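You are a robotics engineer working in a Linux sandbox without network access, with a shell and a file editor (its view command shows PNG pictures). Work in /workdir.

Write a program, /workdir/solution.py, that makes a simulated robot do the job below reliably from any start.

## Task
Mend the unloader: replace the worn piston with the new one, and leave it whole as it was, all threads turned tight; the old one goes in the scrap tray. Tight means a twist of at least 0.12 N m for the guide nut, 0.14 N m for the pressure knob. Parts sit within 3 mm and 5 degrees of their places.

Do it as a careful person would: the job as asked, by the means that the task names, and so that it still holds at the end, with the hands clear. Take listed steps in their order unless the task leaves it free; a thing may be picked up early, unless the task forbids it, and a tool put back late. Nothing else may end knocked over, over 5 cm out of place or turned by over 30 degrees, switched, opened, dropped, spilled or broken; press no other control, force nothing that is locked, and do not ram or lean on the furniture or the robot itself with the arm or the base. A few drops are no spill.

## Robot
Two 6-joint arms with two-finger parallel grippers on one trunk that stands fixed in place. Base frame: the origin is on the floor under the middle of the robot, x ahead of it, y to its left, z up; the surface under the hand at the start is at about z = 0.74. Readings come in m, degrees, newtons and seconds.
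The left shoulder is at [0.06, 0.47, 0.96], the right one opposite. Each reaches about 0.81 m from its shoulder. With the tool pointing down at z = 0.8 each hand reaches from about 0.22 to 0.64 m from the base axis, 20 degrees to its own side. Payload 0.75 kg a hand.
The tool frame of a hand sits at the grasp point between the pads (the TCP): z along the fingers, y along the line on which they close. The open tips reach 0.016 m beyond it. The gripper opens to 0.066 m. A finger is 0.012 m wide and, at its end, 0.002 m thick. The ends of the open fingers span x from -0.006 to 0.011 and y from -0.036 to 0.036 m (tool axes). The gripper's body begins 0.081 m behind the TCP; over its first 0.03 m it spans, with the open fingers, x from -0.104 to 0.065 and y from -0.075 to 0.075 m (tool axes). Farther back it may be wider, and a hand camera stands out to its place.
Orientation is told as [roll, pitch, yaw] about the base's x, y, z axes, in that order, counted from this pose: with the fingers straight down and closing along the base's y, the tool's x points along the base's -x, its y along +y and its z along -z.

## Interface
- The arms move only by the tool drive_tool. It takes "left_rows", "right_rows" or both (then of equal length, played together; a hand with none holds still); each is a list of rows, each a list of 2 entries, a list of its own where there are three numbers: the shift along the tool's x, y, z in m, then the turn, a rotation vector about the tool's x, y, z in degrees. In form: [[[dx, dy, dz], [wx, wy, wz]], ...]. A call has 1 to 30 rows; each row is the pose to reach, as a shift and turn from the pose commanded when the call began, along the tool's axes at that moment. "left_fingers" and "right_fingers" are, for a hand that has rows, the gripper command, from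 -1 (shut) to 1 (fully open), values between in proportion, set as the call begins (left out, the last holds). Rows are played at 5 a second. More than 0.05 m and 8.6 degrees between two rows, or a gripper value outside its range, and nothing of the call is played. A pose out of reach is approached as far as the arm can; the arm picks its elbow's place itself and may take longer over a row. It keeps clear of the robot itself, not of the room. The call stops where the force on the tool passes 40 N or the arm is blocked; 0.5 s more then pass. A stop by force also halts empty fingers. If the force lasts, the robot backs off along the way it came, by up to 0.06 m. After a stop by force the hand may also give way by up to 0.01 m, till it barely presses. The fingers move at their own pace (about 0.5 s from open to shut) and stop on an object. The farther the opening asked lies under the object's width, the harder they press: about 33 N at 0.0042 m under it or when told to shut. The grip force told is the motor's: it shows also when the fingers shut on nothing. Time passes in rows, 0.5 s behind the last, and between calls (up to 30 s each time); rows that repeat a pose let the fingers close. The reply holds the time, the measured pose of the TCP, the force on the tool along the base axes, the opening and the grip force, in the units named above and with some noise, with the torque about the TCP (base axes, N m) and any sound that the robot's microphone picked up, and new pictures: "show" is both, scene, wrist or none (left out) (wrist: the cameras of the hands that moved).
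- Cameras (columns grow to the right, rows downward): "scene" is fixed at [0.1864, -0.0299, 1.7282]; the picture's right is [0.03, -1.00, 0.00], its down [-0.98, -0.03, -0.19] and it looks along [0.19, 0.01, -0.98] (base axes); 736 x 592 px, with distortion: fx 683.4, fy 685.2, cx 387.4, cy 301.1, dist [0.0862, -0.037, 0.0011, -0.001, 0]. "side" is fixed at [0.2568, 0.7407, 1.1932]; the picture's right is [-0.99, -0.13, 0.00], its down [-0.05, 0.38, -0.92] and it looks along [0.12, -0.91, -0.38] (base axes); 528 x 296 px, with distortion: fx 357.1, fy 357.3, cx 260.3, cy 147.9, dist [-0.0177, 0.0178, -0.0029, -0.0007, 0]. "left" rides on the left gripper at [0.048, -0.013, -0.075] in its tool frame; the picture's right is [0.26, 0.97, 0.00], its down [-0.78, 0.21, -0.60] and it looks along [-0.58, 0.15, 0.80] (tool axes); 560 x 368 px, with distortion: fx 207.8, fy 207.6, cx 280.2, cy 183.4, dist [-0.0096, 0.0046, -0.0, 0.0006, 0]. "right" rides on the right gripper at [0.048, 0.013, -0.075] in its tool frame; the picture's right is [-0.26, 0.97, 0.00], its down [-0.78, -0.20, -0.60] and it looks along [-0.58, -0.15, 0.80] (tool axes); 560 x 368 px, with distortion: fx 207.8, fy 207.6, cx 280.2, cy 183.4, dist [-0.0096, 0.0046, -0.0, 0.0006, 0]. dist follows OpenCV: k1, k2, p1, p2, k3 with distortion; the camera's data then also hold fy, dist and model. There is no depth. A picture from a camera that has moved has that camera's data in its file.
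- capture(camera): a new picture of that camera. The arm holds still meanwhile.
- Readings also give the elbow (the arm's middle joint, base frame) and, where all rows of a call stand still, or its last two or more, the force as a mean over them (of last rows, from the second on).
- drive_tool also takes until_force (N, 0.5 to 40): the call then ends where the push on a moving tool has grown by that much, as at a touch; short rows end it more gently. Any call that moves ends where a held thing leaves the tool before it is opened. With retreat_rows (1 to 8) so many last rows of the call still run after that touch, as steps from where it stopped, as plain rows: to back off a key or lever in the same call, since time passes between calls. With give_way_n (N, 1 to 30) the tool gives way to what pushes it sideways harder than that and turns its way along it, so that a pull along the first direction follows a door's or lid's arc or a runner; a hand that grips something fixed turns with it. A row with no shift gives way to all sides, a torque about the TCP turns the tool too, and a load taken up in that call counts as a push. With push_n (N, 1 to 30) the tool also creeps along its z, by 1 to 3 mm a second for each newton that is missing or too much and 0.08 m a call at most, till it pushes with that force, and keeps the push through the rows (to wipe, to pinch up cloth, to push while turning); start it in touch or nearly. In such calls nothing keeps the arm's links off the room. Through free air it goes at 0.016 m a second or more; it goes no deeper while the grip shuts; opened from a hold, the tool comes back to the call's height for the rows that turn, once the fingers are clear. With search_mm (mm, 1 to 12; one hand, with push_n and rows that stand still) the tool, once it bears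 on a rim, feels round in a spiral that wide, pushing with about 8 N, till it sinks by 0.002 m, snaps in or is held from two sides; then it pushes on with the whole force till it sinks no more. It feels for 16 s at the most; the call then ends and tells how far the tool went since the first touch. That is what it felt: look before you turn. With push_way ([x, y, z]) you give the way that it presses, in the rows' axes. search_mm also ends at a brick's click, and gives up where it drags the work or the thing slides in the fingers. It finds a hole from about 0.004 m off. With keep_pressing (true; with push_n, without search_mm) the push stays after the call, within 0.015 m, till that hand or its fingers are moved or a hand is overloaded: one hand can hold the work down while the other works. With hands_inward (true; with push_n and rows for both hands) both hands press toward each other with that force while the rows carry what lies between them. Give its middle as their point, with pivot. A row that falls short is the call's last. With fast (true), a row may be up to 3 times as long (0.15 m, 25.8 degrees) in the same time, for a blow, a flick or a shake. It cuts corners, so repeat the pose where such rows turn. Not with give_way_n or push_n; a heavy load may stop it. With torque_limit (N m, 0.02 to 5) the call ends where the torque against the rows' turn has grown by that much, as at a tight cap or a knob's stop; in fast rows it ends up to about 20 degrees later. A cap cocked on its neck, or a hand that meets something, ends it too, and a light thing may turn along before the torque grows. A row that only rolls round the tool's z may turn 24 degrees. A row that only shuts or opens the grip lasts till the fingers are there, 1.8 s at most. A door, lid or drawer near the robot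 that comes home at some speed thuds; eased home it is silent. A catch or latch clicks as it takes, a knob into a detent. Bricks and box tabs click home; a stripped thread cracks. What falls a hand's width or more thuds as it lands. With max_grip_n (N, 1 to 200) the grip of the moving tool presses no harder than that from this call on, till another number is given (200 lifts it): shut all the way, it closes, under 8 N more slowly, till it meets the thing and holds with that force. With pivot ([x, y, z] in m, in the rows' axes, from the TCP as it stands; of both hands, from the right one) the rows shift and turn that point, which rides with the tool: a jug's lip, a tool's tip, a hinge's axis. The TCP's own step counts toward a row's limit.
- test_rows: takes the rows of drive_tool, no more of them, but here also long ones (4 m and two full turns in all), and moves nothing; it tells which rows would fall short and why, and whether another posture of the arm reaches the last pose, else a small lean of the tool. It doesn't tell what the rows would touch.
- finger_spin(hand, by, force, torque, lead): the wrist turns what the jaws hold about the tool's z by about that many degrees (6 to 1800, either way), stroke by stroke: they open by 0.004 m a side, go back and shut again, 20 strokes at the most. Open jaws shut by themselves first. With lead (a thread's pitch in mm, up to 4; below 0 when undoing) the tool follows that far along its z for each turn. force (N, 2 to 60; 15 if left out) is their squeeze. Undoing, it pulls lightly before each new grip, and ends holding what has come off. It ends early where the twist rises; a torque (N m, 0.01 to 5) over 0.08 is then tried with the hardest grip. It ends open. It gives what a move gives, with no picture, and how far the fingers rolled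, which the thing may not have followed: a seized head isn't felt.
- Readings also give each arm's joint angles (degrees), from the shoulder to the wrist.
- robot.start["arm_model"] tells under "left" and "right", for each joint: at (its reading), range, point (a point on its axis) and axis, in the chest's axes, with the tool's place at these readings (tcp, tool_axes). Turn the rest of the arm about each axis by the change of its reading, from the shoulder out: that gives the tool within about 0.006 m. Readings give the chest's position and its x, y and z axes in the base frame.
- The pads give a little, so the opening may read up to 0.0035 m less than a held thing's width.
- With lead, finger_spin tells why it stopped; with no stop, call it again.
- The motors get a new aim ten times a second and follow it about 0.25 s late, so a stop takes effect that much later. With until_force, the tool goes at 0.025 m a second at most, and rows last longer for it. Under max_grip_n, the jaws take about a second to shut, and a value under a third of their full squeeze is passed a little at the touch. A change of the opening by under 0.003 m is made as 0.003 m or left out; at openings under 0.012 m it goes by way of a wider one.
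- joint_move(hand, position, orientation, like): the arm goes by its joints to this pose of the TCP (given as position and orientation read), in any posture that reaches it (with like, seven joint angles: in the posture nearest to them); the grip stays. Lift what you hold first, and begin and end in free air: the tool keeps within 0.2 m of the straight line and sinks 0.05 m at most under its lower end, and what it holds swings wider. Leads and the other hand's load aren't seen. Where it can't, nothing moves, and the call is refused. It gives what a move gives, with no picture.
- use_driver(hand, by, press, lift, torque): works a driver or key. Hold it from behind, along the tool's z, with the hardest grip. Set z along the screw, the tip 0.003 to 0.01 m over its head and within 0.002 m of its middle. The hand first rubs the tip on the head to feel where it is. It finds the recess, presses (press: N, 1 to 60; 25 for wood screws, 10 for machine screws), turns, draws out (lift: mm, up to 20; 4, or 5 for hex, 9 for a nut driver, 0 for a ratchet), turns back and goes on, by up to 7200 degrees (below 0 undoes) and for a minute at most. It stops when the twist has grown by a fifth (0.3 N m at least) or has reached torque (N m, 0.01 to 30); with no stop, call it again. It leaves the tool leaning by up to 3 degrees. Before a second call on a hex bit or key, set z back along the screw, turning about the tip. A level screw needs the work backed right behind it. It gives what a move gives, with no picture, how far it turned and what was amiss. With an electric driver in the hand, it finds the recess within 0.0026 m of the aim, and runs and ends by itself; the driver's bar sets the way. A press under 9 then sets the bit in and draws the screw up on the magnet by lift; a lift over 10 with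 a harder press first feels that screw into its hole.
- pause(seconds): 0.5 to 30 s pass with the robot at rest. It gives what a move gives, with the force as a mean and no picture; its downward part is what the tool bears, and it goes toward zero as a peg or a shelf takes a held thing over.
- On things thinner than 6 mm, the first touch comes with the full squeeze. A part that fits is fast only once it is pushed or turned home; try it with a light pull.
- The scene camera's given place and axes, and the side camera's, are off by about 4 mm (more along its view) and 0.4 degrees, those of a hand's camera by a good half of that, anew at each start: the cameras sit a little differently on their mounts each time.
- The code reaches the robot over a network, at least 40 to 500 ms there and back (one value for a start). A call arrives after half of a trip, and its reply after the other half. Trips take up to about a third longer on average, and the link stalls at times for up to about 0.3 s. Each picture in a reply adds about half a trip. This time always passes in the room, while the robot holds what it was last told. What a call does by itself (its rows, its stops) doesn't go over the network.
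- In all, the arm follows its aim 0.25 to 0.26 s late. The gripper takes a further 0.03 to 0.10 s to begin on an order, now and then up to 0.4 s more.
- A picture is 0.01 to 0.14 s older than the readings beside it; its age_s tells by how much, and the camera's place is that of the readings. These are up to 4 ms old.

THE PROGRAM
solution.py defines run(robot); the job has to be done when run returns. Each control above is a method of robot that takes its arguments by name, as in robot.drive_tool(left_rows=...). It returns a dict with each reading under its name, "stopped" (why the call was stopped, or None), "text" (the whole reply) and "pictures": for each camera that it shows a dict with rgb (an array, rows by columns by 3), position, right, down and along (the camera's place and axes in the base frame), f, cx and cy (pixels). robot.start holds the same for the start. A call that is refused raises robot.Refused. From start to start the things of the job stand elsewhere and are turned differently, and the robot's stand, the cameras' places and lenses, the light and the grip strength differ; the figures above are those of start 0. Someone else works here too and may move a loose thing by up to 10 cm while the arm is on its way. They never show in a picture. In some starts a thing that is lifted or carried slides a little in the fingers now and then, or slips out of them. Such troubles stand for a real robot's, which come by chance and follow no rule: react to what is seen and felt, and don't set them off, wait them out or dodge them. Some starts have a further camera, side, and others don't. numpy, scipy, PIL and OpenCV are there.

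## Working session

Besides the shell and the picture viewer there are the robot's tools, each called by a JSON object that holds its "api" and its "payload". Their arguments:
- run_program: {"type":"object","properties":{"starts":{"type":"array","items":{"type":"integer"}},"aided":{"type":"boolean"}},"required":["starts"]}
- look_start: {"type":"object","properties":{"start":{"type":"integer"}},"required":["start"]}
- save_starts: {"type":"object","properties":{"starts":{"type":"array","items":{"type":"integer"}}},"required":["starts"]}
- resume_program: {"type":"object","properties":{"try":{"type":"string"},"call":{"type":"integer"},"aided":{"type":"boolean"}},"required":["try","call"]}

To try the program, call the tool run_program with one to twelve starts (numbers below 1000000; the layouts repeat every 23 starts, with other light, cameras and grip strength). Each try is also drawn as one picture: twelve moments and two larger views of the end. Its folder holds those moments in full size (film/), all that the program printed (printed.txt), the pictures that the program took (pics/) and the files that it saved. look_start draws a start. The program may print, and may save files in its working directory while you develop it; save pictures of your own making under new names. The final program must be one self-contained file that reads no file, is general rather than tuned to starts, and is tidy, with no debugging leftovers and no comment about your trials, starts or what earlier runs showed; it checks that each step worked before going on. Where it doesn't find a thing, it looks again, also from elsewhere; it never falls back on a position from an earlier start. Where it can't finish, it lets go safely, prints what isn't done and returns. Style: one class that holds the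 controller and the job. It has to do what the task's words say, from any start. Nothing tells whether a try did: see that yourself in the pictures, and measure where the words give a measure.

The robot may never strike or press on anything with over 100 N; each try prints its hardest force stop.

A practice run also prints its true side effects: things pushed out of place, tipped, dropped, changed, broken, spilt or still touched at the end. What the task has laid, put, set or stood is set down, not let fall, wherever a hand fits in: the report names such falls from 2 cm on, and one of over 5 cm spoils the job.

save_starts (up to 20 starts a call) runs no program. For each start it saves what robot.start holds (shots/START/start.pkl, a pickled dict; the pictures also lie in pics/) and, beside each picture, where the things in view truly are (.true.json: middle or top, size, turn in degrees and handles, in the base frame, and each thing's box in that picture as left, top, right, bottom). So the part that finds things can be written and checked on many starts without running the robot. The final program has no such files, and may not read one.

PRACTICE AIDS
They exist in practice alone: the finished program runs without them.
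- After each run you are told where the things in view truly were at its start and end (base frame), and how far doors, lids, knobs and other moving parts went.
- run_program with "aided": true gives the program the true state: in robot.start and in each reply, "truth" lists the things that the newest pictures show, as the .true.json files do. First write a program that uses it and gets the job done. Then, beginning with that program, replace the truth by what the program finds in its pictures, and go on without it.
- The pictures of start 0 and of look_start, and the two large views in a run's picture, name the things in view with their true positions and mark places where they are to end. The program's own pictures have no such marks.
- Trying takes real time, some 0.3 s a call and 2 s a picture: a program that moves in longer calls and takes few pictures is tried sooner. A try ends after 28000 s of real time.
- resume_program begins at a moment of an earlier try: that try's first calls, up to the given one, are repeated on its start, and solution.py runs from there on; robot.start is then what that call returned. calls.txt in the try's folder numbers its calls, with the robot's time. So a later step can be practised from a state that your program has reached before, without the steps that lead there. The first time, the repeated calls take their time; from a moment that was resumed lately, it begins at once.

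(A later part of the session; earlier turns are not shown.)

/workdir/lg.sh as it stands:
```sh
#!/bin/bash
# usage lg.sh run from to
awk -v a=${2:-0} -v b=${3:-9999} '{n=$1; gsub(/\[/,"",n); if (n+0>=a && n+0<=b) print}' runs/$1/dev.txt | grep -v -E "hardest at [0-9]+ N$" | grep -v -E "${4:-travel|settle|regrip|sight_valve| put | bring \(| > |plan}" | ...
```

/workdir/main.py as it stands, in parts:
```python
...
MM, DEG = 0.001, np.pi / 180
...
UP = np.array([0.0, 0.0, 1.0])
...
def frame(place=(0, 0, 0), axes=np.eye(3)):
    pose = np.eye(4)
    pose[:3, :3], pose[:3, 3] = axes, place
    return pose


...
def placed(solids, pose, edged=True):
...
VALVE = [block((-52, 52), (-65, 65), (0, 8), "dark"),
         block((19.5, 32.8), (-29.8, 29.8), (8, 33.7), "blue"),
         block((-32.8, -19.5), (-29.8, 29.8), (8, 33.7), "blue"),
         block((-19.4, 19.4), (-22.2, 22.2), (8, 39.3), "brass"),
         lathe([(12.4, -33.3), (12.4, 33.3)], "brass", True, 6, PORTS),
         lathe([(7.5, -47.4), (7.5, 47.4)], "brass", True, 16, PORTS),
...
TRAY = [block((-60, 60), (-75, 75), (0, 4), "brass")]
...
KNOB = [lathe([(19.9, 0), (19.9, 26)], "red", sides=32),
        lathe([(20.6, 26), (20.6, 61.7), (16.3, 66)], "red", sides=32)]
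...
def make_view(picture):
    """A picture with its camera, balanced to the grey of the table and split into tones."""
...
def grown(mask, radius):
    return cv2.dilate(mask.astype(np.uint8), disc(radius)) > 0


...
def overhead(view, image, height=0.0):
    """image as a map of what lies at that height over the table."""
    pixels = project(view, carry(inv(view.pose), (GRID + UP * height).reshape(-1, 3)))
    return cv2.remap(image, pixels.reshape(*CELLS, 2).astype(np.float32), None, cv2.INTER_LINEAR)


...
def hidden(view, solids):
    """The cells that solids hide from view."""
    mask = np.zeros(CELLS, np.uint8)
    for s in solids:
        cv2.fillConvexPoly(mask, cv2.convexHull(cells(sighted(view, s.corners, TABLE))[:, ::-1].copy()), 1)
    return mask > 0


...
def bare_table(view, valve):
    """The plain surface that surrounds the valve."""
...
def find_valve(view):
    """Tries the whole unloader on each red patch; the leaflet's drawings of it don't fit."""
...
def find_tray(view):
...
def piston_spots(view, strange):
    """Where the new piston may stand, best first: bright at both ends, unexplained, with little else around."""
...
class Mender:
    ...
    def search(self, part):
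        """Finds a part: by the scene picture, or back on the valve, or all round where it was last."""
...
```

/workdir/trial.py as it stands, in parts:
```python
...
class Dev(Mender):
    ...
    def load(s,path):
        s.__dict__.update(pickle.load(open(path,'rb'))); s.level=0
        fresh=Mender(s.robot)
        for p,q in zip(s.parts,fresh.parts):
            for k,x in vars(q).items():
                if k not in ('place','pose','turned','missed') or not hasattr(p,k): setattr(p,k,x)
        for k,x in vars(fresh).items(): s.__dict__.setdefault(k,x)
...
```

```bash
cd /workdir && ./lg.sh 040_start152 0 999 "travel|settle" 220 | head -50; ls runs/040_start152 | head -20
```

```text
[3 8s] survey tray [-25. 198.5] true [-26. 200.] ya new [-156. -183.] yaw 59.0 tilt 0 z [ 0. 64.]
[5 17s] sight_valve (1) = 0.0093 tcp [-44.3 42. 173.4] yaw -46 open 65.9/0N Fz -1
[7 21s] sight_valve (1) = 0.0060 tcp [-47.5 -2.1 160.5] yaw -1 open 65.9/0N Fz -0
[9 26s] sight_valve (1) = 0.0017 tcp [ 2.1 48.8 160.3] yaw -91 open 65.9/0N Fz -0
[11 31s] sight_valve (1) = 0.0009 tcp [-54.3 57.2 125.3] yaw -46 open 65.9/0N Fz 0
[13 34s] sight_valve (1) = 0.0012 tcp [ -0.1 0.2 148.6] yaw -45 open 65.9/0N Fz -1
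[17 43s] examine (14) = False est [ 0. 0. 40.] yaw 0 tilt 0.0 true [-156. -183.] yaw 59.0 tilt 0 z [ 0. 64.]
[21 57s] sight_valve (1) = 0.0026 tcp [-29.8 -55.8 177.5] yaw 56 open 65.9/0N Fz 1
[23 62s] sight_valve (1) = 0.0010 tcp [ 8.8 -48.2 155.8] yaw 98 open 65.9/0N Fz 1
[25 67s] sight_valve (1) = 0.0007 tcp [-48.2 -8.6 159.6] yaw 11 open 65.9/0N Fz 0
[27 72s] sight_valve (1) = 0.0010 tcp [-47. -67.6 126.5] yaw 55 open 65.9/0N Fz -2
[29 75s] sight_valve (1) = 0.0014 tcp [ 2.2 0.1 148.6] yaw 55 open 65.9/0N Fz -1
[33 85s] examine (16) = False est [ 0. 0. 40.] yaw 0 tilt 0.0 true [-156. -183.] yaw 59.0 tilt 0 z [ 0. 64.]
[38 100s] examine (5) = False est [ 0. 0. 40.] yaw 0 tilt 0.0 true [-156. -183.] yaw 59.0 tilt 0 z [ 0. 64.]
[38 100s] make_room (0) = False tcp [255. 150.2 97.9] yaw 25 open 65.9/0N Fz -0
[44 114s] examine (6) = False est [ 0. 0. 40.] yaw 0 tilt 0.0 true [-156. -183.] yaw 59.0 tilt 0 z [ 0. 64.]
[52 132s] examine (8) = False est [ 0. 0. 40.] yaw 0 tilt 0.0 true [-156. -183.] yaw 59.0 tilt 0 z [ 0. 64.]
[59 148s] examine (7) = False est [ 0. 0. 40.] yaw 0 tilt 0.0 true [-156. -183.] yaw 59.0 tilt 0 z [ 0. 64.]
[64 160s] examine (5) = False est [ 0. 0. 40.] yaw 0 tilt 0.0 true [-156. -183.] yaw 59.0 tilt 0 z [ 0. 64.]
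[70 174s] examine (6) = False est [ 0. 0. 40.] yaw 0 tilt 0.0 true [-156. -183.] yaw 59.0 tilt 0 z [ 0. 64.]
[76 186s] examine (6) = False est [ 0. 0. 40.] yaw 0 tilt 0.0 true [-156. -183.] yaw 59.0 tilt 0 z [ 0. 64.]
[80 195s] examine (4) = False est [ 0. 0. 40.] yaw 0 tilt 0.0 true [-156. -183.] yaw 59.0 tilt 0 z [ 0. 64.]
[84 204s] examine (4) = False est [ 0. 0. 40.] yaw 0 tilt 0.0 true [-156. -183.] yaw 59.0 tilt 0 z [ 0. 64.]
[88 213s] examine (4) = False est [ 0. 0. 40.] yaw 0 tilt 0.0 true [-156. -183.] yaw 59.0 tilt 0 z [ 0. 64.]
[92 222s] examine (4) = False est [ 0. 0. 40.] yaw 0 tilt 0.0 true [-156. -183.] yaw 59.0 tilt 0 z [ 0. 64.]
[96 231s] examine (4) = False est [ 0. 0. 40.] yaw 0 tilt 0.0 true [-156. -183.] yaw 59.0 tilt 0 z [ 0. 64.]
[100 241s] examine (4) = False est [ 0. 0. 40.] yaw 0 tilt 0.0 true [-156. -183.] yaw 59.0 tilt 0 z [ 0. 64.]
[104 250s] examine (4) = False est [ 0. 0. 40.] yaw 0 tilt 0.0 true [-156. -183.] yaw 59.0 tilt 0 z [ 0. 64.]
[108 259s] examine (4) = False est [ 0. 0. 40.] yaw 0 tilt 0.0 true [-156. -183.] yaw 59.0 tilt 0 z [ 0. 64.]
[112 268s] examine (4) = False est [ 0. 0. 40.] yaw 0 tilt 0.0 true [-156. -183.] yaw 59.0 tilt 0 z [ 0. 64.]
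[116 277s] examine (4) = False est [ 0. 0. 40.] yaw 0 tilt 0.0 true [-156. -183.] yaw 59.0 tilt 0 z [ 0. 64.]
[121 288s] examine (5) = False est [ 0. 0. 40.] yaw 0 tilt 0.0 true [-156. -183.] yaw 59.0 tilt 0 z [ 0. 64.]
[128 302s] examine (7) = False est [ 0. 0. 40.] yaw 0 tilt 0.0 true [-156. -183.] yaw 59.0 tilt 0 z [ 0. 64.]
[128 302s] !! search LookupError('the new piston is not to be found') tcp [103.6 -59.9 97.3] yaw 5 open 65.9/0N Fz 0
[131 310s] survey tray [-24.9 198.5] true [-26. 200.] ya new [-156. -183.] yaw 59.0 tilt 0 z [ 0. 64.]
[135 321s] examine (4) = False est [ 0. 0. 40.] yaw 0 tilt 0.0 true [-156. -183.] yaw 59.0 tilt 0 z [ 0. 64.]
[141 340s] examine (6) = False est [ 0. 0. 40.] yaw 0 tilt 0.0 true [-156. -183.] yaw 59.0 tilt 0 z [ 0. 64.]
[147 359s] examine (6) = False est [ 0. 0. 40.] yaw 0 tilt 0.0 true [-156. -183.] yaw 59.0 tilt 0 z [ 0. 64.]
[152 370s] examine (5) = False est [ 0. 0. 40.] yaw 0 tilt 0.0 true [-156. -183.] yaw 59.0 tilt 0 z [ 0. 64.]
[156 379s] examine (4) = False est [ 0. 0. 40.] yaw 0 tilt 0.0 true [-156. -183.] yaw 59.0 tilt 0 z [ 0. 64.]
[161 394s] examine (5) = False est [ 0. 0. 40.] yaw 0 tilt 0.0 true [-156. -183.] yaw 59.0 tilt 0 z [ 0. 64.]
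[161 394s] make_room (0) = False tcp [257.6 165.3 98.6] yaw 27 open 65.9/0N Fz -1
[167 408s] examine (6) = False est [ 0. 0. 40.] yaw 0 tilt 0.0 true [-156. -183.] yaw 59.0 tilt 0 z [ 0. 64.]
[175 426s] examine (8) = False est [ 0. 0. 40.] yaw 0 tilt 0.0 true [-156. -183.] yaw 59.0 tilt 0 z [ 0. 64.]
[182 442s] examine (7) = False est [ 0. 0. 40.] yaw 0 tilt 0.0 true [-156. -183.] yaw 59.0 tilt 0 z [ 0. 64.]
[187 454s] examine (5) = False est [ 0. 0. 40.] yaw 0 tilt 0.0 true [-156. -183.] yaw 59.0 tilt 0 z [ 0. 64.]
[193 468s] examine (6) = False est [ 0. 0. 40.] yaw 0 tilt 0.0 true [-156. -183.] yaw 59.0 tilt 0 z [ 0. 64.]
[199 481s] examine (6) = False est [ 0. 0. 40.] yaw 0 tilt 0.0 true [-156. -183.] yaw 59.0 tilt 0 z [ 0. 64.]
[203 489s] examine (4) = False est [ 0. 0. 40.] yaw 0 tilt 0.0 true [-156. -183.] yaw 59.0 tilt 0 z [ 0. 64.]
[207 498s] examine (4) = False est [ 0. 0. 40.] yaw 0 tilt 0.0 true [-156. -183.] yaw 59.0 tilt 0 z [ 0. 64.]
calls.txt
dev.txt
film
film.png
pics
printed.txt
solution.py
view_003.pkl
view_005.pkl
view_007.pkl
view_009.pkl
view_011.pkl
view_013.pkl
view_015.pkl
view_017.pkl
view_021.pkl
view_023.pkl
view_025.pkl
view_027.pkl
view_029.pkl
```

View /workdir/runs/040_start152/film.png

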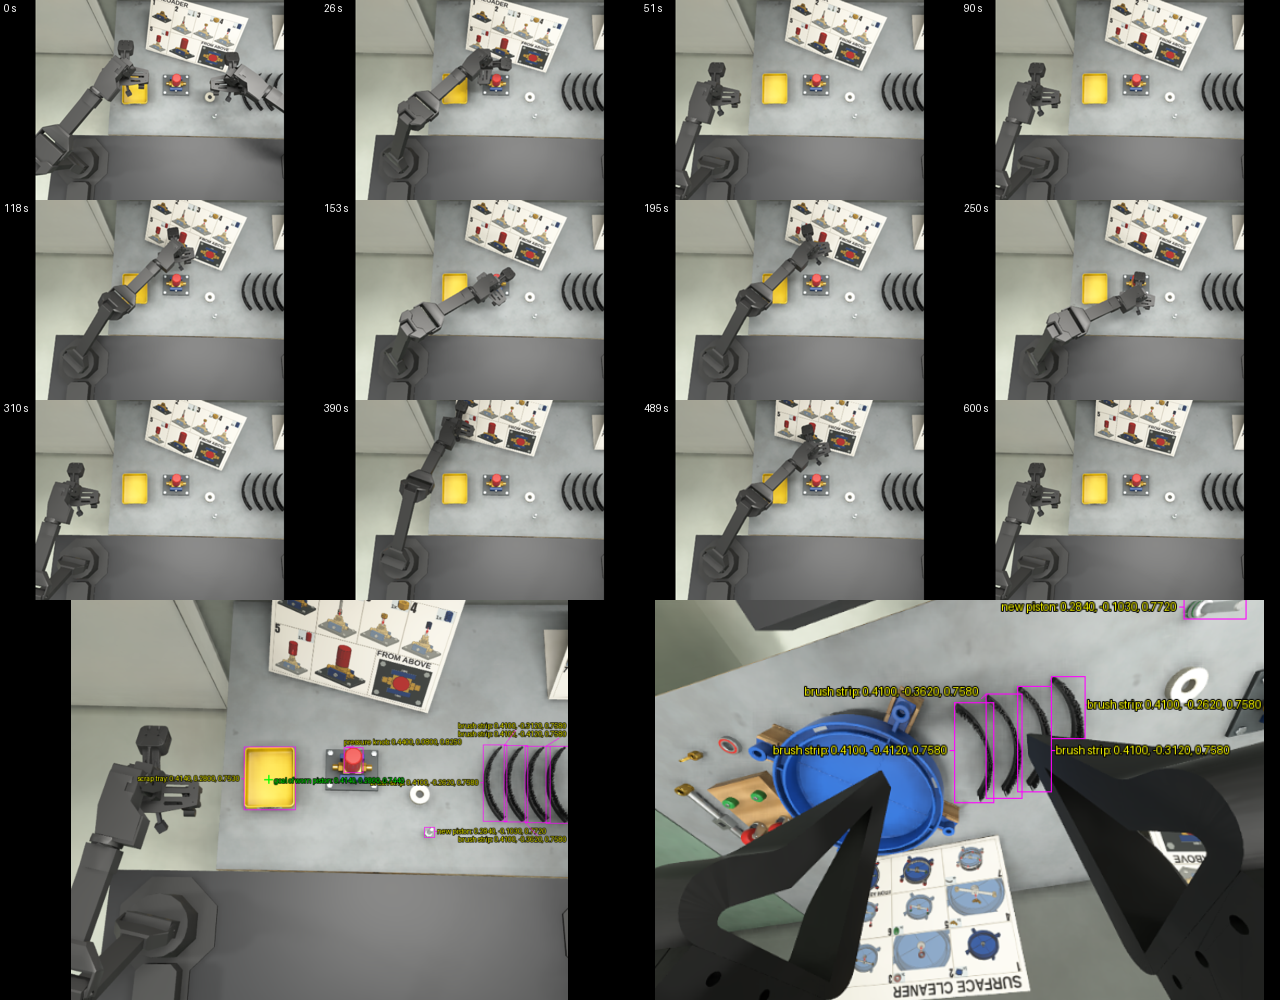

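```bash
cd /workdir && grep -E "travel|examine" runs/040_start152/dev.txt | sed -n 6,22p | cut -c1-150; cat > t32.py <<'E'
import pickle,sys
from main import *
def loadview(path):
    d=pickle.load(open(path,'rb')); v=d['view']
    pic=dict(rgb=v['rgb'],f=v['lens'][0,0],fy=v['lens'][1,1],cx=v['lens'][0,2],cy=v['lens'][1,2],dist=v['dist'],position=v['pose'][:3,3],right=v['pose'][:3,0],down=v['pose'][:3,1],along=v['pose'][:3,2])
    w=make_view(pic)
    for k in ('cover','tool','angles'):
        if k in v: setattr(w,k,v[k])
    return w,d
if __name__=='__main__':
    w,d=loadview('runs/040_start152/view_003.pkl')
    valve=find_valve(w); tray=find_tray(w)
    things=placed(VALVE,valve)+placed(TRAY,tray)+placed(KNOB,valve@frame(UP*.052))
    bare=bare_table(w,valve); strange=~bare&~grown(hidden(w,things),5*MM)
    print(piston_spots(w,strange))
    img=overhead(w,w.rgb); o=img.copy(); o[strange]=(o[strange]*.5+[128,0,0]).astype(np.uint8)
    out=np.r_[img,o][::-1,::-1]
    cv2.imwrite('v/a.jpg',cv2.resize(out,None,fx=1.6,fy=1.6)[...,::-1])
E
python t32.py
```

```text
[10 31s]   travel (1)  tcp [-54.6  57.4 125.2] tilt [ 7.1 -7.3] yaw -46 j6 0 el 97 open 65.9/0N Fz 0 Mz 0.02
[12 34s]   travel (1)  tcp [ -0.4   0.3 148. ] tilt [-0.2  0.5] yaw -45 j6 -0 el 54 open 65.9/0N Fz -1 Mz 0.02
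[14 39s]   travel (1)  tcp [246.2 128.1 100.5] tilt [ 26.  -11.7] yaw -23 j6 0 el 41 open 65.9/0N Fz -1 Mz 0.01
[16 43s]   travel (1)  tcp [243.9 132.8  98.1] tilt [ 26.7 -10.9] yaw 23 j6 -50 el 45 open 65.9/0N Fz 1 Mz -0.06
[17 43s]  examine (14) = False est [ 0.  0. 40.] yaw 0 tilt 0.0 true [-156. -183.] yaw 59.0 tilt 0 z [ 0. 64.]
[19 51s]   travel (2)  tcp [-164.7  343.4  310.9] tilt [ 1.1 -0.3] yaw -0 j6 -12 el 118 open 65.9/0N Fz 3 Mz 0.00
[20 57s]   travel (1)  tcp [-33.7 -49.4 176. ] tilt [ 8.3 11.4] yaw 55 j6 0 el 45 open 65.9/0N Fz 1 Mz 0.05
[22 62s]   travel (1)  tcp [  8.  -49.6 155.8] tilt [10.1 20.7] yaw 98 j6 -50 el 49 open 65.9/0N Fz 1 Mz -0.02
[24 67s]   travel (1)  tcp [-48.5  -9.  159.5] tilt [13.5 12.7] yaw 11 j6 54 el 38 open 65.9/0N Fz 0 Mz 0.02
[26 72s]   travel (1)  tcp [-46.8 -67.7 126.2] tilt [5.6 8. ] yaw 55 j6 3 el 54 open 65.9/0N Fz -2 Mz 0.01
[28 75s]   travel (1)  tcp [  1.8   0.  148.7] tilt [16.6 23.3] yaw 55 j6 3 el 45 open 65.9/0N Fz -1 Mz 0.00
[30 80s]   travel (1)  tcp [   1.7 -354.4   97.9] tilt [-0.4  0.8] yaw 26 j6 2 el 99 open 65.9/0N Fz -1 Mz 0.03
[32 85s]   travel (1)  tcp [  34.  -341.3  101.9] tilt [-0.   0.1] yaw 76 j6 -47 el 89 open 65.9/0N Fz 0 Mz 0.00
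[33 85s]  examine (16) = False est [ 0.  0. 40.] yaw 0 tilt 0.0 true [-156. -183.] yaw 59.0 tilt 0 z [ 0. 64.]
[34 90s]   travel (1)  tcp [-165.9 -499.6  309.2] tilt [0.7 0.3] yaw -0 j6 16 el 118 open 65.9/0N Fz 1 Mz -0.02
[35 96s]   travel (1)  tcp [248.8 154.1  90.4] tilt [25.8 -9.6] yaw -20 j6 -0 el 45 open 65.9/0N Fz 0 Mz 0.03
[37 100s]   travel (1)  tcp [255.  150.2  97.9] tilt [ 26.8 -10.2] yaw 25 j6 -50 el 42 open 65.9/0N Fz -0 Mz -0.03
[array([0.798, 0.166, 0.74 ]), array([ 0.478, -0.264,  0.74 ]), array([0.728, 0.218, 0.74 ])]
```

View /workdir/v/a.jpg

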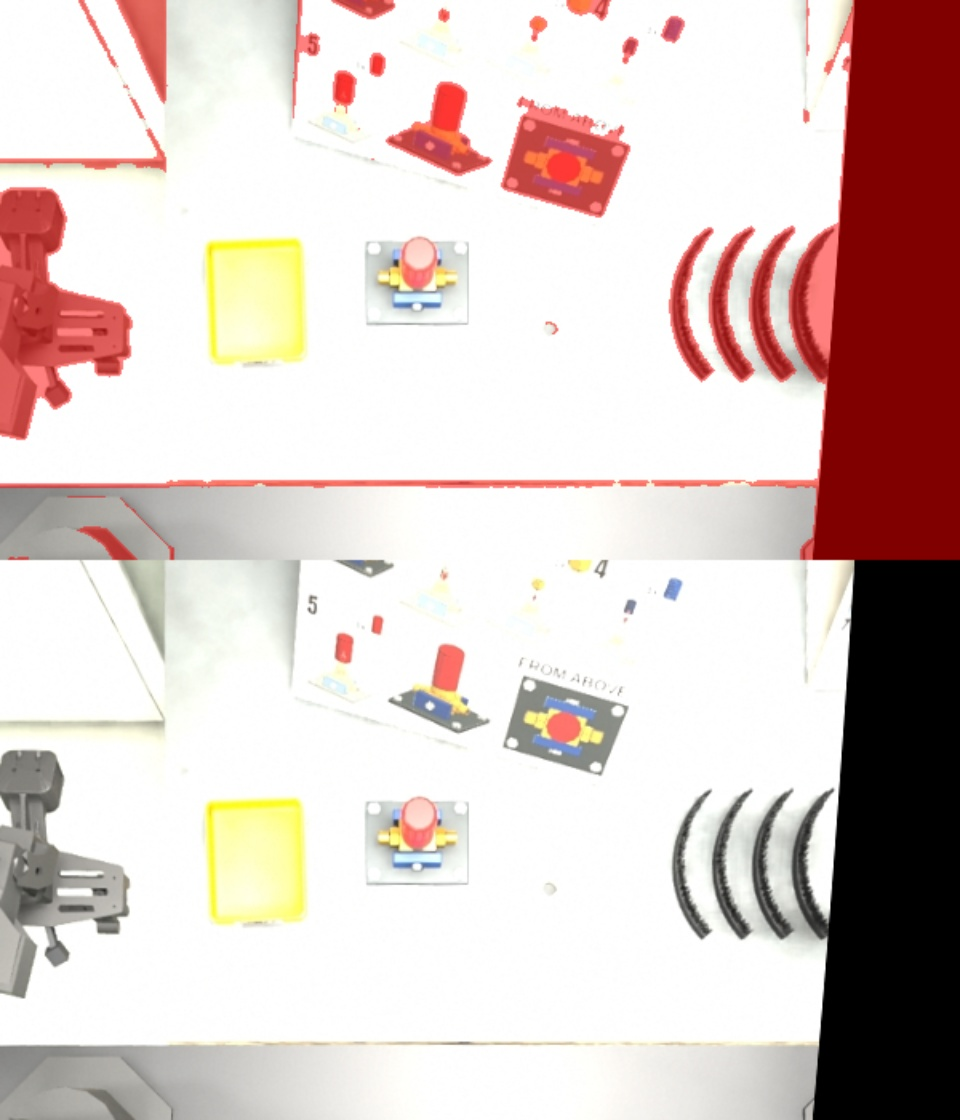

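```bash
cd /workdir && ls runs/040_start152/pics | head -12; ls runs/040_start152/pics | grep -i scene; cat > t33.py <<'E'
import glob,cv2,numpy as np
fs=sorted(glob.glob('runs/040_start152/pics/*scene*.png'))+sorted(glob.glob('runs/040_start152/pics/000*.png'))
print(fs)
for f in sorted(glob.glob('runs/040_start152/pics/*.png'))[:14]+fs:
    a=cv2.imread(f); print(f[-18:],a.shape,np.median(a),(a.min(2)>250).mean().round(2))
E
python t33.py | head -40
```

```text
000_left.json
000_left.png
000_right.json
000_right.png
000_scene.json
000_scene.png
000_side.json
000_side.png
004_scene.json
004_scene.png
007_left.json
007_left.png
000_scene.json
000_scene.png
004_scene.json
004_scene.png
163_scene.json
163_scene.png
['runs/040_start152/pics/000_scene.png', 'runs/040_start152/pics/004_scene.png', 'runs/040_start152/pics/163_scene.png', 'runs/040_start152/pics/000_left.png', 'runs/040_start152/pics/000_right.png', 'runs/040_start152/pics/000_scene.png', 'runs/040_start152/pics/000_side.png']
/pics/000_left.png (368, 560, 3) 141.0 0.0
pics/000_right.png (368, 560, 3) 135.0 0.0
pics/000_scene.png (592, 736, 3) 254.0 0.53
/pics/000_side.png (296, 528, 3) 119.0 0.0
pics/004_scene.png (592, 736, 3) 254.0 0.52
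/pics/007_left.png (368, 560, 3) 134.0 0.0
/pics/009_left.png (368, 560, 3) 121.0 0.0
/pics/012_left.png (368, 560, 3) 127.0 0.0
/pics/014_left.png (368, 560, 3) 127.0 0.0
/pics/017_left.png (368, 560, 3) 130.0 0.0
/pics/019_left.png (368, 560, 3) 109.0 0.0
/pics/022_left.png (368, 560, 3) 110.0 0.0
pics/029_right.png (368, 560, 3) 132.0 0.04
pics/031_right.png (368, 560, 3) 115.0 0.0
pics/000_scene.png (592, 736, 3) 254.0 0.53
pics/004_scene.png (592, 736, 3) 254.0 0.52
pics/163_scene.png (592, 736, 3) 253.0 0.5
/pics/000_left.png (368, 560, 3) 141.0 0.0
pics/000_right.png (368, 560, 3) 135.0 0.0
pics/000_scene.png (592, 736, 3) 254.0 0.53
/pics/000_side.png (296, 528, 3) 119.0 0.0
```

```bash
cd /workdir && cat > t34.py <<'E'
import glob,cv2,numpy as np,re
seen={}
for f in sorted(glob.glob('runs/*/pics/000_scene.png'))+sorted(glob.glob('shots/*/pics/000_scene.png')):
    n=int(re.search(r'(?:start|shots/)(\d+)',f).group(1))
    if n in seen: continue
    a=cv2.imread(f); row=[np.median(a),(a.min(2)>250).mean(),(a.max(2)>250).mean()]
    for c in ('left','right','side'):
        b=cv2.imread(f.replace('scene',c))
        row+= [np.median(b),(b.max(2)>250).mean()] if b is not None else [0,0]
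    seen[n]=row
for n,r in sorted(seen.items(),key=lambda x:-x[1][2])[:14]: print(n,np.round(r,2))
print(len(seen))
for k in (0,3,5): print(np.percentile([r[k] for r in seen.values()],[0,5,25,50,75,95,100]))
for k in (4,6): print(np.percentile([r[k] for r in seen.values()],[0,5,25,50,75,95,100]))
E
python t34.py | head -40
```

```text
152 [2.54e+02 5.30e-01 5.90e-01 1.41e+02 0.00e+00 1.35e+02 1.00e-02 1.19e+02
 5.00e-02]
6 [1.52e+02 3.00e-02 8.00e-02 1.25e+02 2.00e-02 1.33e+02 2.00e-02 1.19e+02
 1.00e-02]
121 [1.43e+02 0.00e+00 7.00e-02 1.40e+02 7.00e-02 1.30e+02 5.00e-02 1.01e+02
 0.00e+00]
13 [1.33e+02 2.00e-02 6.00e-02 1.33e+02 0.00e+00 1.39e+02 1.20e-01 1.01e+02
 0.00e+00]
116 [1.30e+02 0.00e+00 6.00e-02 1.21e+02 0.00e+00 1.18e+02 5.00e-02 1.20e+02
 3.00e-02]
34 [1.45e+02 1.00e-02 5.00e-02 1.50e+02 6.00e-02 1.53e+02 8.00e-02 1.23e+02
 1.00e-02]
9 [1.40e+02 0.00e+00 5.00e-02 1.39e+02 1.00e-02 1.44e+02 1.20e-01 1.28e+02
 5.00e-02]
23 [1.32e+02 0.00e+00 5.00e-02 1.28e+02 0.00e+00 1.01e+02 0.00e+00 9.90e+01
 0.00e+00]
8 [1.46e+02 0.00e+00 4.00e-02 1.34e+02 0.00e+00 1.55e+02 1.30e-01 1.41e+02
 1.20e-01]
10 [1.56e+02 1.00e-02 4.00e-02 1.15e+02 0.00e+00 1.23e+02 2.00e-02 1.22e+02
 0.00e+00]
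30 [1.40e+02 0.00e+00 3.00e-02 1.27e+02 3.00e-02 1.23e+02 0.00e+00 1.20e+02
 5.00e-02]
141 [1.22e+02 0.00e+00 3.00e-02 1.19e+02 0.00e+00 1.15e+02 0.00e+00 1.20e+02
 0.00e+00]
49 [1.23e+02 0.00e+00 3.00e-02 1.28e+02 1.00e-02 1.05e+02 0.00e+00 1.20e+02
 6.00e-02]
131 [1.38e+02 0.00e+00 3.00e-02 1.16e+02 1.00e-02 1.25e+02 5.00e-02 9.80e+01
 0.00e+00]
77
[ 91.  103.6 113.  120.  130.  147.2 254. ]
[ 88.   92.8 107.  117.  128.  141.8 152. ]
[ 83.   92.8 102.  114.  126.  151.4 181. ]
[0.00000000e+00 0.00000000e+00 2.91149068e-05 8.54037267e-04
 1.23156056e-02 6.14343944e-02 9.30172748e-02]
[0.00000000e+00 0.00000000e+00 1.94099379e-05 8.68594720e-04
 3.10801630e-02 1.08472438e-01 2.27401980e-01]
```

View /workdir/runs/040_start152/pics/004_scene.png

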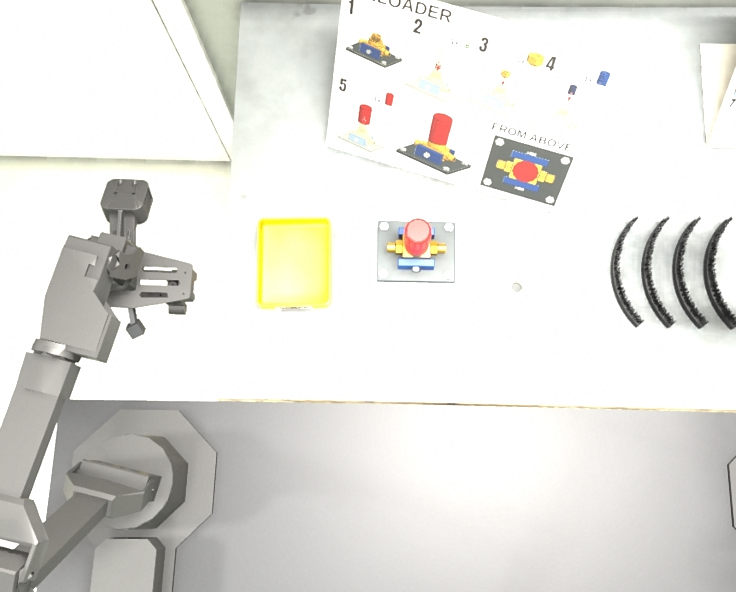

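```bash
cd /workdir && ./lg.sh 040_start159 40 999 "travel|settle|sight_valve" 230 | head -90
```

```text
[46 105s] regrip (6) tcp [-1.8 -1. 77.9] yaw 153 open 39.4/17N Fz -0
[56 124s] regrip (9) tcp [-0.5 -1.7 82.7] yaw 153 open 39.4/17N Fz 0
[59 131s] unscrew (38) tcp [-0.2 -1.4 84.1] yaw -42 open 56.3/0N Fz 0
[59 131s] > bring pressure knob table real 148
[59 131s] plan (0) = left lean 0>0 yaw -44 table [352. 14. 740.] tcp [-0.2 -1.4 84.1] yaw -42 open 56.3/0N Fz 0
[66 142s] check_hold (1) = fit n83 0.56 x[-0.5 1.6 1.8 -0.1 0.2 0. ] est [ -0.4 -0.3 121. ] yaw -44 tilt 0.4 true [0. 0.] yaw 100.0 tilt 0 z [121. 188.]
[66 142s] lift (2) tcp [ -1.6 -1.2 143.6] yaw -44 open 39.8/30N Fz -1
[66 142s] pick (7) tcp [ -1.6 -1.2 143.6] yaw -44 open 39.8/30N Fz -1
[69 148s] check_hold (1) = fit n114 0.75 x[ 0.1 0. -0.3 0.1 0.6 0. ] est [-126.8 -58.3 49.1] yaw -57 tilt 0.3 true [-127. -56.] yaw 86.0 tilt 0 z [ 49. 116.]
[72 155s] sink (2) = 0.0000 tcp [-125.9 -58.1 22.9] yaw -57 open 39.8/30N Fz 4
[73 157s] put (7) tcp [-125.8 -58.4 22.9] yaw -57 open 54.8/0N Fz 2
[73 157s] bring (14) tcp [-125.8 -58.4 22.9] yaw -57 open 54.8/0N Fz 2
[73 157s] take_off (52) tcp [-125.8 -58.4 22.9] yaw -57 open 54.8/0N Fz 2
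[73 157s] > take_off spring real 178
[73 157s] > bring spring table real 178
[73 157s] plan (0) = left lean 0>0 yaw -44 table [378. 154. 740.] tcp [-125.8 -58.4 22.9] yaw -57 open 54.8/0N Fz 2
[80 170s] !! pick LookupError('the fingers did not shut on the spring') tcp [-1.5 -0.5 98.6] yaw -44 open 35.6/0N Fz -1
[80 170s] !! bring LookupError('the fingers did not shut on the spring') tcp [-1.5 -0.5 98.6] yaw -44 open 35.6/0N Fz -1
[80 170s] !! take_off LookupError('the fingers did not shut on the spring') tcp [-1.5 -0.5 98.6] yaw -44 open 35.6/0N Fz -1
[83 177s] survey tray [-52.8 193.9] true [-53. 194.] ya pres[-124. -56.] yaw 86.0 tilt 0 z [ 0. 66.]; spri[0. 0.] yaw -90.0 tilt 0 z [ 79. 111.]; new [-133. 25.] yaw -93.0 tilt 0 z [ 0. 64.]
[87 186s] examine (4) = False est [-0. 0. 79.] yaw 0 tilt 0.0 true [0. 0.] yaw -90.0 tilt 0 z [ 79. 111.]
[91 194s] examine (4) = False est [-0. 0. 79.] yaw 0 tilt 0.0 true [0. 0.] yaw -90.0 tilt 0 z [ 79. 111.]
[91 194s] search (8) est [ 0. 0. 79.] yaw 0 tilt 0.0 true [0. 0.] yaw -90.0 tilt 0 z [ 79. 111.]
[91 194s] > take_off spring real 214
[91 194s] > bring spring table real 214
[91 194s] plan (0) = left lean 0>0 yaw -44 table [378. 154. 740.] tcp [-154.6 -42.3 100.9] yaw -9 open 65.6/0N Fz 0
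[97 206s] !! pick LookupError('the fingers did not shut on the spring') tcp [-0.9 -1.1 99.1] yaw -44 open 35.9/0N Fz -0
[97 206s] !! bring LookupError('the fingers did not shut on the spring') tcp [-0.9 -1.1 99.1] yaw -44 open 35.9/0N Fz -0
[97 206s] !! take_off LookupError('the fingers did not shut on the spring') tcp [-0.9 -1.1 99.1] yaw -44 open 35.9/0N Fz -0
[100 213s] survey tray [-52.8 193.9] true [-53. 194.] ya pres[-124. -56.] yaw 86.0 tilt 0 z [ 0. 66.]; spri[1. 0.] yaw -99.0 tilt 0 z [ 79. 111.]; new [-133. 25.] yaw -93.0 tilt 0 z [ 0. 64.]
[104 222s] examine (4) = False est [ 0. 0. 79.] yaw 0 tilt 0.0 true [1. 0.] yaw -99.0 tilt 0 z [ 79. 111.]
[108 230s] examine (4) = False est [ 0. 0. 79.] yaw 0 tilt 0.0 true [1. 0.] yaw -99.0 tilt 0 z [ 79. 111.]
[108 230s] plan (0) = left lean 0>0 yaw -57 table [586. 296. 740.] tcp [-152.5 -41.9 101.8] yaw -9 open 66.0/0N Fz -0
[108 230s] > bring pressure knob table real 250
[108 230s] plan (0) = left lean 0>0 yaw -57 table [586. 296. 740.] tcp [-152.5 -41.9 101.8] yaw -9 open 66.0/0N Fz -0
[110 235s] locate (1) est [-123.6 -57.3 0. ] yaw 0 tilt 0.0 true [-124. -56.] yaw 86.0 tilt 0 z [ 0. 66.]
[110 235s] plan (0) = left lean 0>0 yaw -57 table [586. 296. 740.] tcp [-124.1 -56.8 95.1] yaw -57 open 55.0/0N Fz -0
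[113 240s] check_hold (1) = fit n103 0.74 x[ 0.9 1.4 -0. -0. 0. 0. ] est [-122.3 -57.5 -0. ] yaw -57 tilt 0.0 true [-122. -55.] yaw 86.0 tilt 0 z [ 0. 66.]
[115 243s] check_hold (1) = fit n106 0.72 x[-0.1 0.1 -0.1 0. 0.3 0. ] est [-121.8 -57.4 24.7] yaw -57 tilt 0.5 true [-122. -56.] yaw 86.0 tilt 0 z [25. 91.]
[117 246s] check_hold (1) = fit n104 0.72 x[-0. -0. -0. 0.1 0.4 0. ] est [-122.6 -56.7 25.7] yaw -57 tilt 1.2 true [-122. -55.] yaw 86.0 tilt 1 z [26. 92.]
[117 246s] lift (4) tcp [-124.1 -57.3 48.3] yaw -57 open 39.8/30N Fz -2
[117 246s] pick (7) tcp [-124.1 -57.3 48.3] yaw -57 open 39.8/30N Fz -2
[121 255s] check_hold (1) = fit n89 0.63 x[-0.1 0. 0. 0.1 0.1 0. ] est [108.8 221.9 44.4] yaw -19 tilt 0.2 true [111. 220.] yaw 124.0 tilt 1 z [ 45. 111.]
[123 261s] sink (1) = -0.0003 tcp [106.8 221.6 22.3] yaw -18 open 39.6/30N Fz 4
[124 262s] put (7) tcp [105.4 220.6 22.8] yaw -18 open 54.8/0N Fz 1
[124 262s] bring (16) tcp [105.4 220.6 22.8] yaw -18 open 54.8/0N Fz 1
[124 262s] make_room (16) = True tcp [105.4 220.6 22.8] yaw -18 open 54.8/0N Fz 1
[124 262s] !! search LookupError('the spring may have been hidden') tcp [105.4 220.6 22.8] yaw -18 open 54.8/0N Fz 1
[127 269s] survey tray [-52.8 193.9] true [-53. 194.] ya pres[111. 220.] yaw 125.0 tilt 0 z [ 0. 66.]; spri[1. 0.] yaw -99.0 tilt 0 z [ 79. 111.]; new [-133. 25.] yaw -93.0 tilt 0 z [ 0. 64.]
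[127 269s] search (0) est [ 0. 0. 79.] yaw 0 tilt 0.0 true [1. 0.] yaw -99.0 tilt 0 z [ 79. 111.]
[127 269s] > take_off spring real 293
[127 269s] > bring spring table real 293
[127 269s] plan (0) = left lean 0>0 yaw -44 table [540. 180. 740.] tcp [-199.1 347.2 312.3] yaw 0 open 54.8/0N Fz 1
[131 280s] !! pick LookupError('the fingers did not shut on the spring') tcp [-3.1 1.1 99.6] yaw -44 open 35.9/0N Fz -0
[131 280s] !! bring LookupError('the fingers did not shut on the spring') tcp [-3.1 1.1 99.6] yaw -44 open 35.9/0N Fz -0
[131 280s] !! take_off LookupError('the fingers did not shut on the spring') tcp [-3.1 1.1 99.6] yaw -44 open 35.9/0N Fz -0
[134 287s] survey tray [-52.8 193.9] true [-53. 194.] ya pres[111. 220.] yaw 125.0 tilt 0 z [ 0. 66.]; spri[1. 0.] yaw -99.0 tilt 0 z [ 79. 111.]; new [-133. 25.] yaw -93.0 tilt 0 z [ 0. 64.]
[139 298s] examine (5) = False est [ 0. 0. 79.] yaw 0 tilt 0.0 true [1. 0.] yaw -99.0 tilt 0 z [ 79. 111.]
[147 315s] examine (8) = False est [ 0. 0. 79.] yaw 0 tilt 0.0 true [1. 0.] yaw -99.0 tilt 0 z [ 79. 111.]
[154 329s] examine (7) = False est [ 0. 0. 79.] yaw 0 tilt 0.0 true [1. 0.] yaw -99.0 tilt 0 z [ 79. 111.]
[159 339s] examine (5) = False est [ 0. 0. 79.] yaw 0 tilt 0.0 true [1. 0.] yaw -99.0 tilt 0 z [ 79. 111.]
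[165 351s] examine (6) = False est [ 0. 0. 79.] yaw 0 tilt 0.0 true [1. 0.] yaw -99.0 tilt 0 z [ 79. 111.]
[171 363s] examine (6) = False est [ 0. 0. 79.] yaw 0 tilt 0.0 true [1. 0.] yaw -99.0 tilt 0 z [ 79. 111.]
[177 373s] examine (6) = False est [ 0. 0. 79.] yaw 0 tilt 0.0 true [1. 0.] yaw -99.0 tilt 0 z [ 79. 111.]
[182 383s] examine (5) = False est [ 0. 0. 79.] yaw 0 tilt 0.0 true [1. 0.] yaw -99.0 tilt 0 z [ 79. 111.]
[186 390s] examine (4) = False est [ 0. 0. 79.] yaw 0 tilt 0.0 true [1. 0.] yaw -99.0 tilt 0 z [ 79. 111.]
[190 398s] examine (4) = False est [ 0. 0. 79.] yaw 0 tilt 0.0 true [1. 0.] yaw -99.0 tilt 0 z [ 79. 111.]
[194 407s] examine (4) = False est [ 0. 0. 79.] yaw 0 tilt 0.0 true [1. 0.] yaw -99.0 tilt 0 z [ 79. 111.]
[198 415s] examine (4) = False est [ 0. 0. 79.] yaw 0 tilt 0.0 true [1. 0.] yaw -99.0 tilt 0 z [ 79. 111.]
[202 423s] examine (4) = False est [ 0. 0. 79.] yaw 0 tilt 0.0 true [1. 0.] yaw -99.0 tilt 0 z [ 79. 111.]
[206 431s] examine (4) = False est [ 0. 0. 79.] yaw 0 tilt 0.0 true [1. 0.] yaw -99.0 tilt 0 z [ 79. 111.]
[210 439s] examine (4) = False est [ 0. 0. 79.] yaw 0 tilt 0.0 true [1. 0.] yaw -99.0 tilt 0 z [ 79. 111.]
[216 450s] examine (6) = False est [ 0. 0. 79.] yaw 0 tilt 0.0 true [1. 0.] yaw -99.0 tilt 0 z [ 79. 111.]
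[228 480s] REFUSED row 5 steps farther than a row can; nothing moved {'right_rows': [[[-0.0009731805446395736, -0.010052751818668382, -0.012649350599801323], [0.29405411184312863, 0.4914463198365205, 0.9956073087548922]], [[0.0082
[229 480s] !! examine Refused('row 5 steps farther than a row can; nothing moved') tcp [-12.2 -15.6 151.2] yaw 52 open 66.0/0N Fz -2
[229 480s] !! search Refused('row 5 steps farther than a row can; nothing moved') tcp [-12.2 -15.6 151.2] yaw 52 open 66.0/0N Fz -2
[231 487s] end real 486
```

View /workdir/runs/040_start159/film.png

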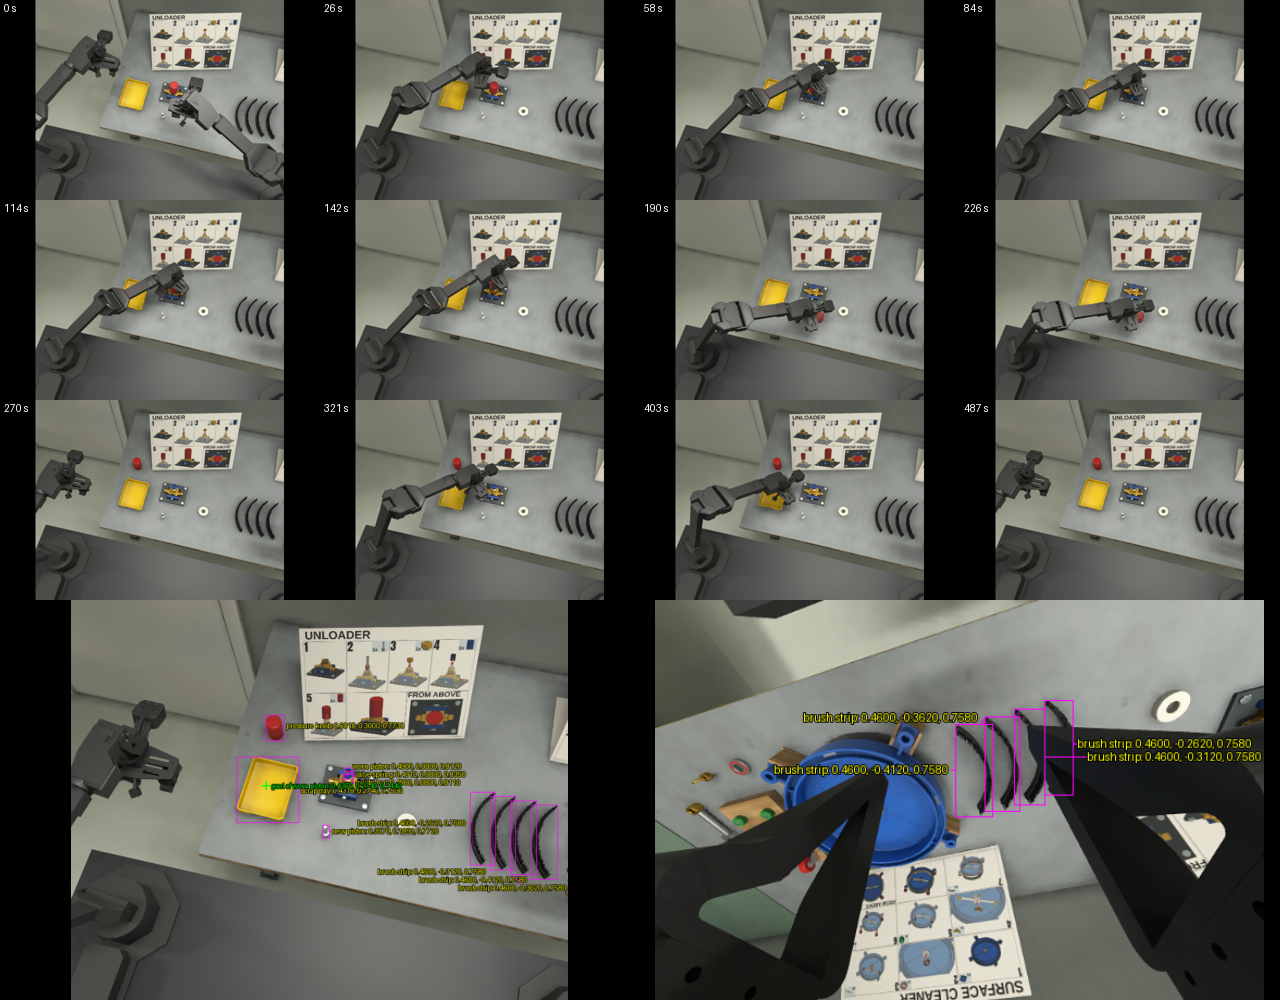

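```bash
cd /workdir && sed -n '/^\[73 /,/^\[80 /p' runs/040_start159/dev.txt | cut -c1-200 | head -30; sed -n 88,100p runs/040_start159/calls.txt | cut -c1-300; echo; sed -n '/^\[21[0-9] /,/^\[229 /p' runs/040_start159/dev.txt | cut -c1-260 | head -30
```

```text
[73 157s]   put (7)  tcp [-125.8  -58.4   22.9] tilt [ 0.6 -0.7] yaw -57 j6 1 el 64 open 54.8/0N Fz 2 Mz 0.00
[73 157s]  bring (14)  tcp [-125.8  -58.4   22.9] tilt [ 0.6 -0.7] yaw -57 j6 1 el 64 open 54.8/0N Fz 2 Mz 0.00
[73 157s] take_off (52)  tcp [-125.8  -58.4   22.9] tilt [ 0.6 -0.7] yaw -57 j6 1 el 64 open 54.8/0N Fz 2 Mz 0.00
[73 157s] > take_off spring real 178
[73 157s]  > bring spring table real 178
[73 157s]   plan (0) = left lean 0>0 yaw -44 table [378. 154. 740.] tcp [-125.8  -58.4   22.9] tilt [ 0.6 -0.7] yaw -57 j6 1 el 64 open 54.8/0N Fz 2 Mz 0.00
[75 162s]    travel (2)  tcp [  1.3   1.5 143.7] tilt [ 0.1 -0.3] yaw -43 j6 1 el 31 open 35.9/0N Fz -2 Mz -0.02
[76 164s]    travel (1)  tcp [-0.9 -1.5 97. ] tilt [-0.2  0. ] yaw -44 j6 1 el 36 open 35.9/0N Fz -0 Mz -0.02
[78 167s]    settle (2)  tcp [-0.4  0.3 98.7] tilt [-0.2  0.2] yaw -44 j6 1 el 37 open 35.9/0N Fz -1 Mz -0.03
[80 170s]   !! pick LookupError('the fingers did not shut on the spring') tcp [-1.5 -0.5 98.6] tilt [-0.1  0.4] yaw -44 j6 2 el 37 open 35.6/0N Fz -1 Mz 0.02
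88 190.3 s drive_tool
89 190.5 s capture
90 194.2 s drive_tool
91 194.4 s capture
92 197.9 s drive_tool
93 199.9 s drive_tool
94 201.5 s drive_tool
95 203.0 s drive_tool
96 204.3 s drive_tool
97 205.8 s drive_tool
98 208.0 s drive_tool
99 213.2 s drive_tool
100 213.3 s capture

[210 439s]  examine (4) = False est [ 0.  0. 79.] yaw 0 tilt 0.0 true [1. 0.] yaw -99.0 tilt 0 z [ 79. 111.]
[211 442s]   travel (1)  tcp [-21.6 -92.3  98.1] tilt [  9.1 -11.2] yaw -51 j6 1 el 38 open 65.8/0N Fz -1 Mz 0.00
[215 450s]   travel (3)  tcp [  -0.9 -119.4   98. ] tilt [ 17.8 -22.4] yaw -6 j6 -47 el 49 open 65.8/0N Fz -1 Mz 0.01
[216 450s]  examine (6) = False est [ 0.  0. 79.] yaw 0 tilt 0.0 true [1. 0.] yaw -99.0 tilt 0 z [ 79. 111.]
[218 458s]   travel (2)  tcp [-200.8  350.1  309.4] tilt [ 0.3 -1. ] yaw -0 j6 -9 el 116 open 65.8/0N Fz -1 Mz -0.04
[219 464s]   travel (1)  tcp [-35.  -48.4 176.2] tilt [11.8 14.8] yaw 52 j6 0 el 47 open 66.0/0N Fz 1 Mz -0.01
[220 464s]   sight_valve (1) = 0.0128 tcp [-41.8 -50.6 175.3] tilt [12.9 15. ] yaw 52 j6 0 el 47 open 66.0/0N Fz 1 Mz -0.01
[221 468s]   travel (1)  tcp [  8.2 -49.2 158.5] tilt [13.9 24. ] yaw 94 j6 -55 el 46 open 66.0/0N Fz -1 Mz -0.04
[222 468s]   sight_valve (1) = 0.0113 tcp [  5.5 -50.3 158.3] tilt [13.7 23.9] yaw 94 j6 -55 el 46 open 66.0/0N Fz -1 Mz -0.04
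[223 473s]   travel (1)  tcp [-48.9  -8.  159.1] tilt [19.4 19.1] yaw 10 j6 51 el 46 open 66.0/0N Fz -1 Mz 0.02
[224 473s]   sight_valve (1) = 0.0063 tcp [-52.1  -9.5 160.1] tilt [19.2 18.6] yaw 10 j6 51 el 46 open 66.0/0N Fz -1 Mz 0.02
[225 477s]   travel (1)  tcp [-49.4 -62.5 124. ] tilt [ 8.8 11.8] yaw 53 j6 -2 el 48 open 66.0/0N Fz -2 Mz -0.01
[226 477s]   sight_valve (1) = 0.0019 tcp [-50.2 -63.3 124.5] tilt [ 8.7 11.7] yaw 53 j6 -2 el 48 open 66.0/0N Fz -2 Mz -0.01
[227 480s]   travel (1)  tcp [-11.9 -15.6 151.1] tilt [17.5 22.7] yaw 52 j6 -2 el 40 open 66.0/0N Fz -2 Mz 0.00
[228 480s]   sight_valve (1) = 0.0004 tcp [-12.2 -15.6 151.2] tilt [17.6 22.7] yaw 52 j6 -2 el 40 open 66.0/0N Fz -2 Mz 0.00
[228 480s]    REFUSED row 5 steps farther than a row can; nothing moved {'right_rows': [[[-0.0009731805446395736, -0.010052751818668382, -0.012649350599801323], [0.29405411184312863, 0.4914463198365205, 0.9956073087548922]], [[0.008249222214472218, -0.02696837
[229 480s]   !! travel Refused('row 5 steps farther than a row can; nothing moved') tcp [-12.2 -15.6 151.2] tilt [17.6 22.7] yaw 52 j6 -2 el 40 open 66.0/0N Fz -2 Mz 0.00
```

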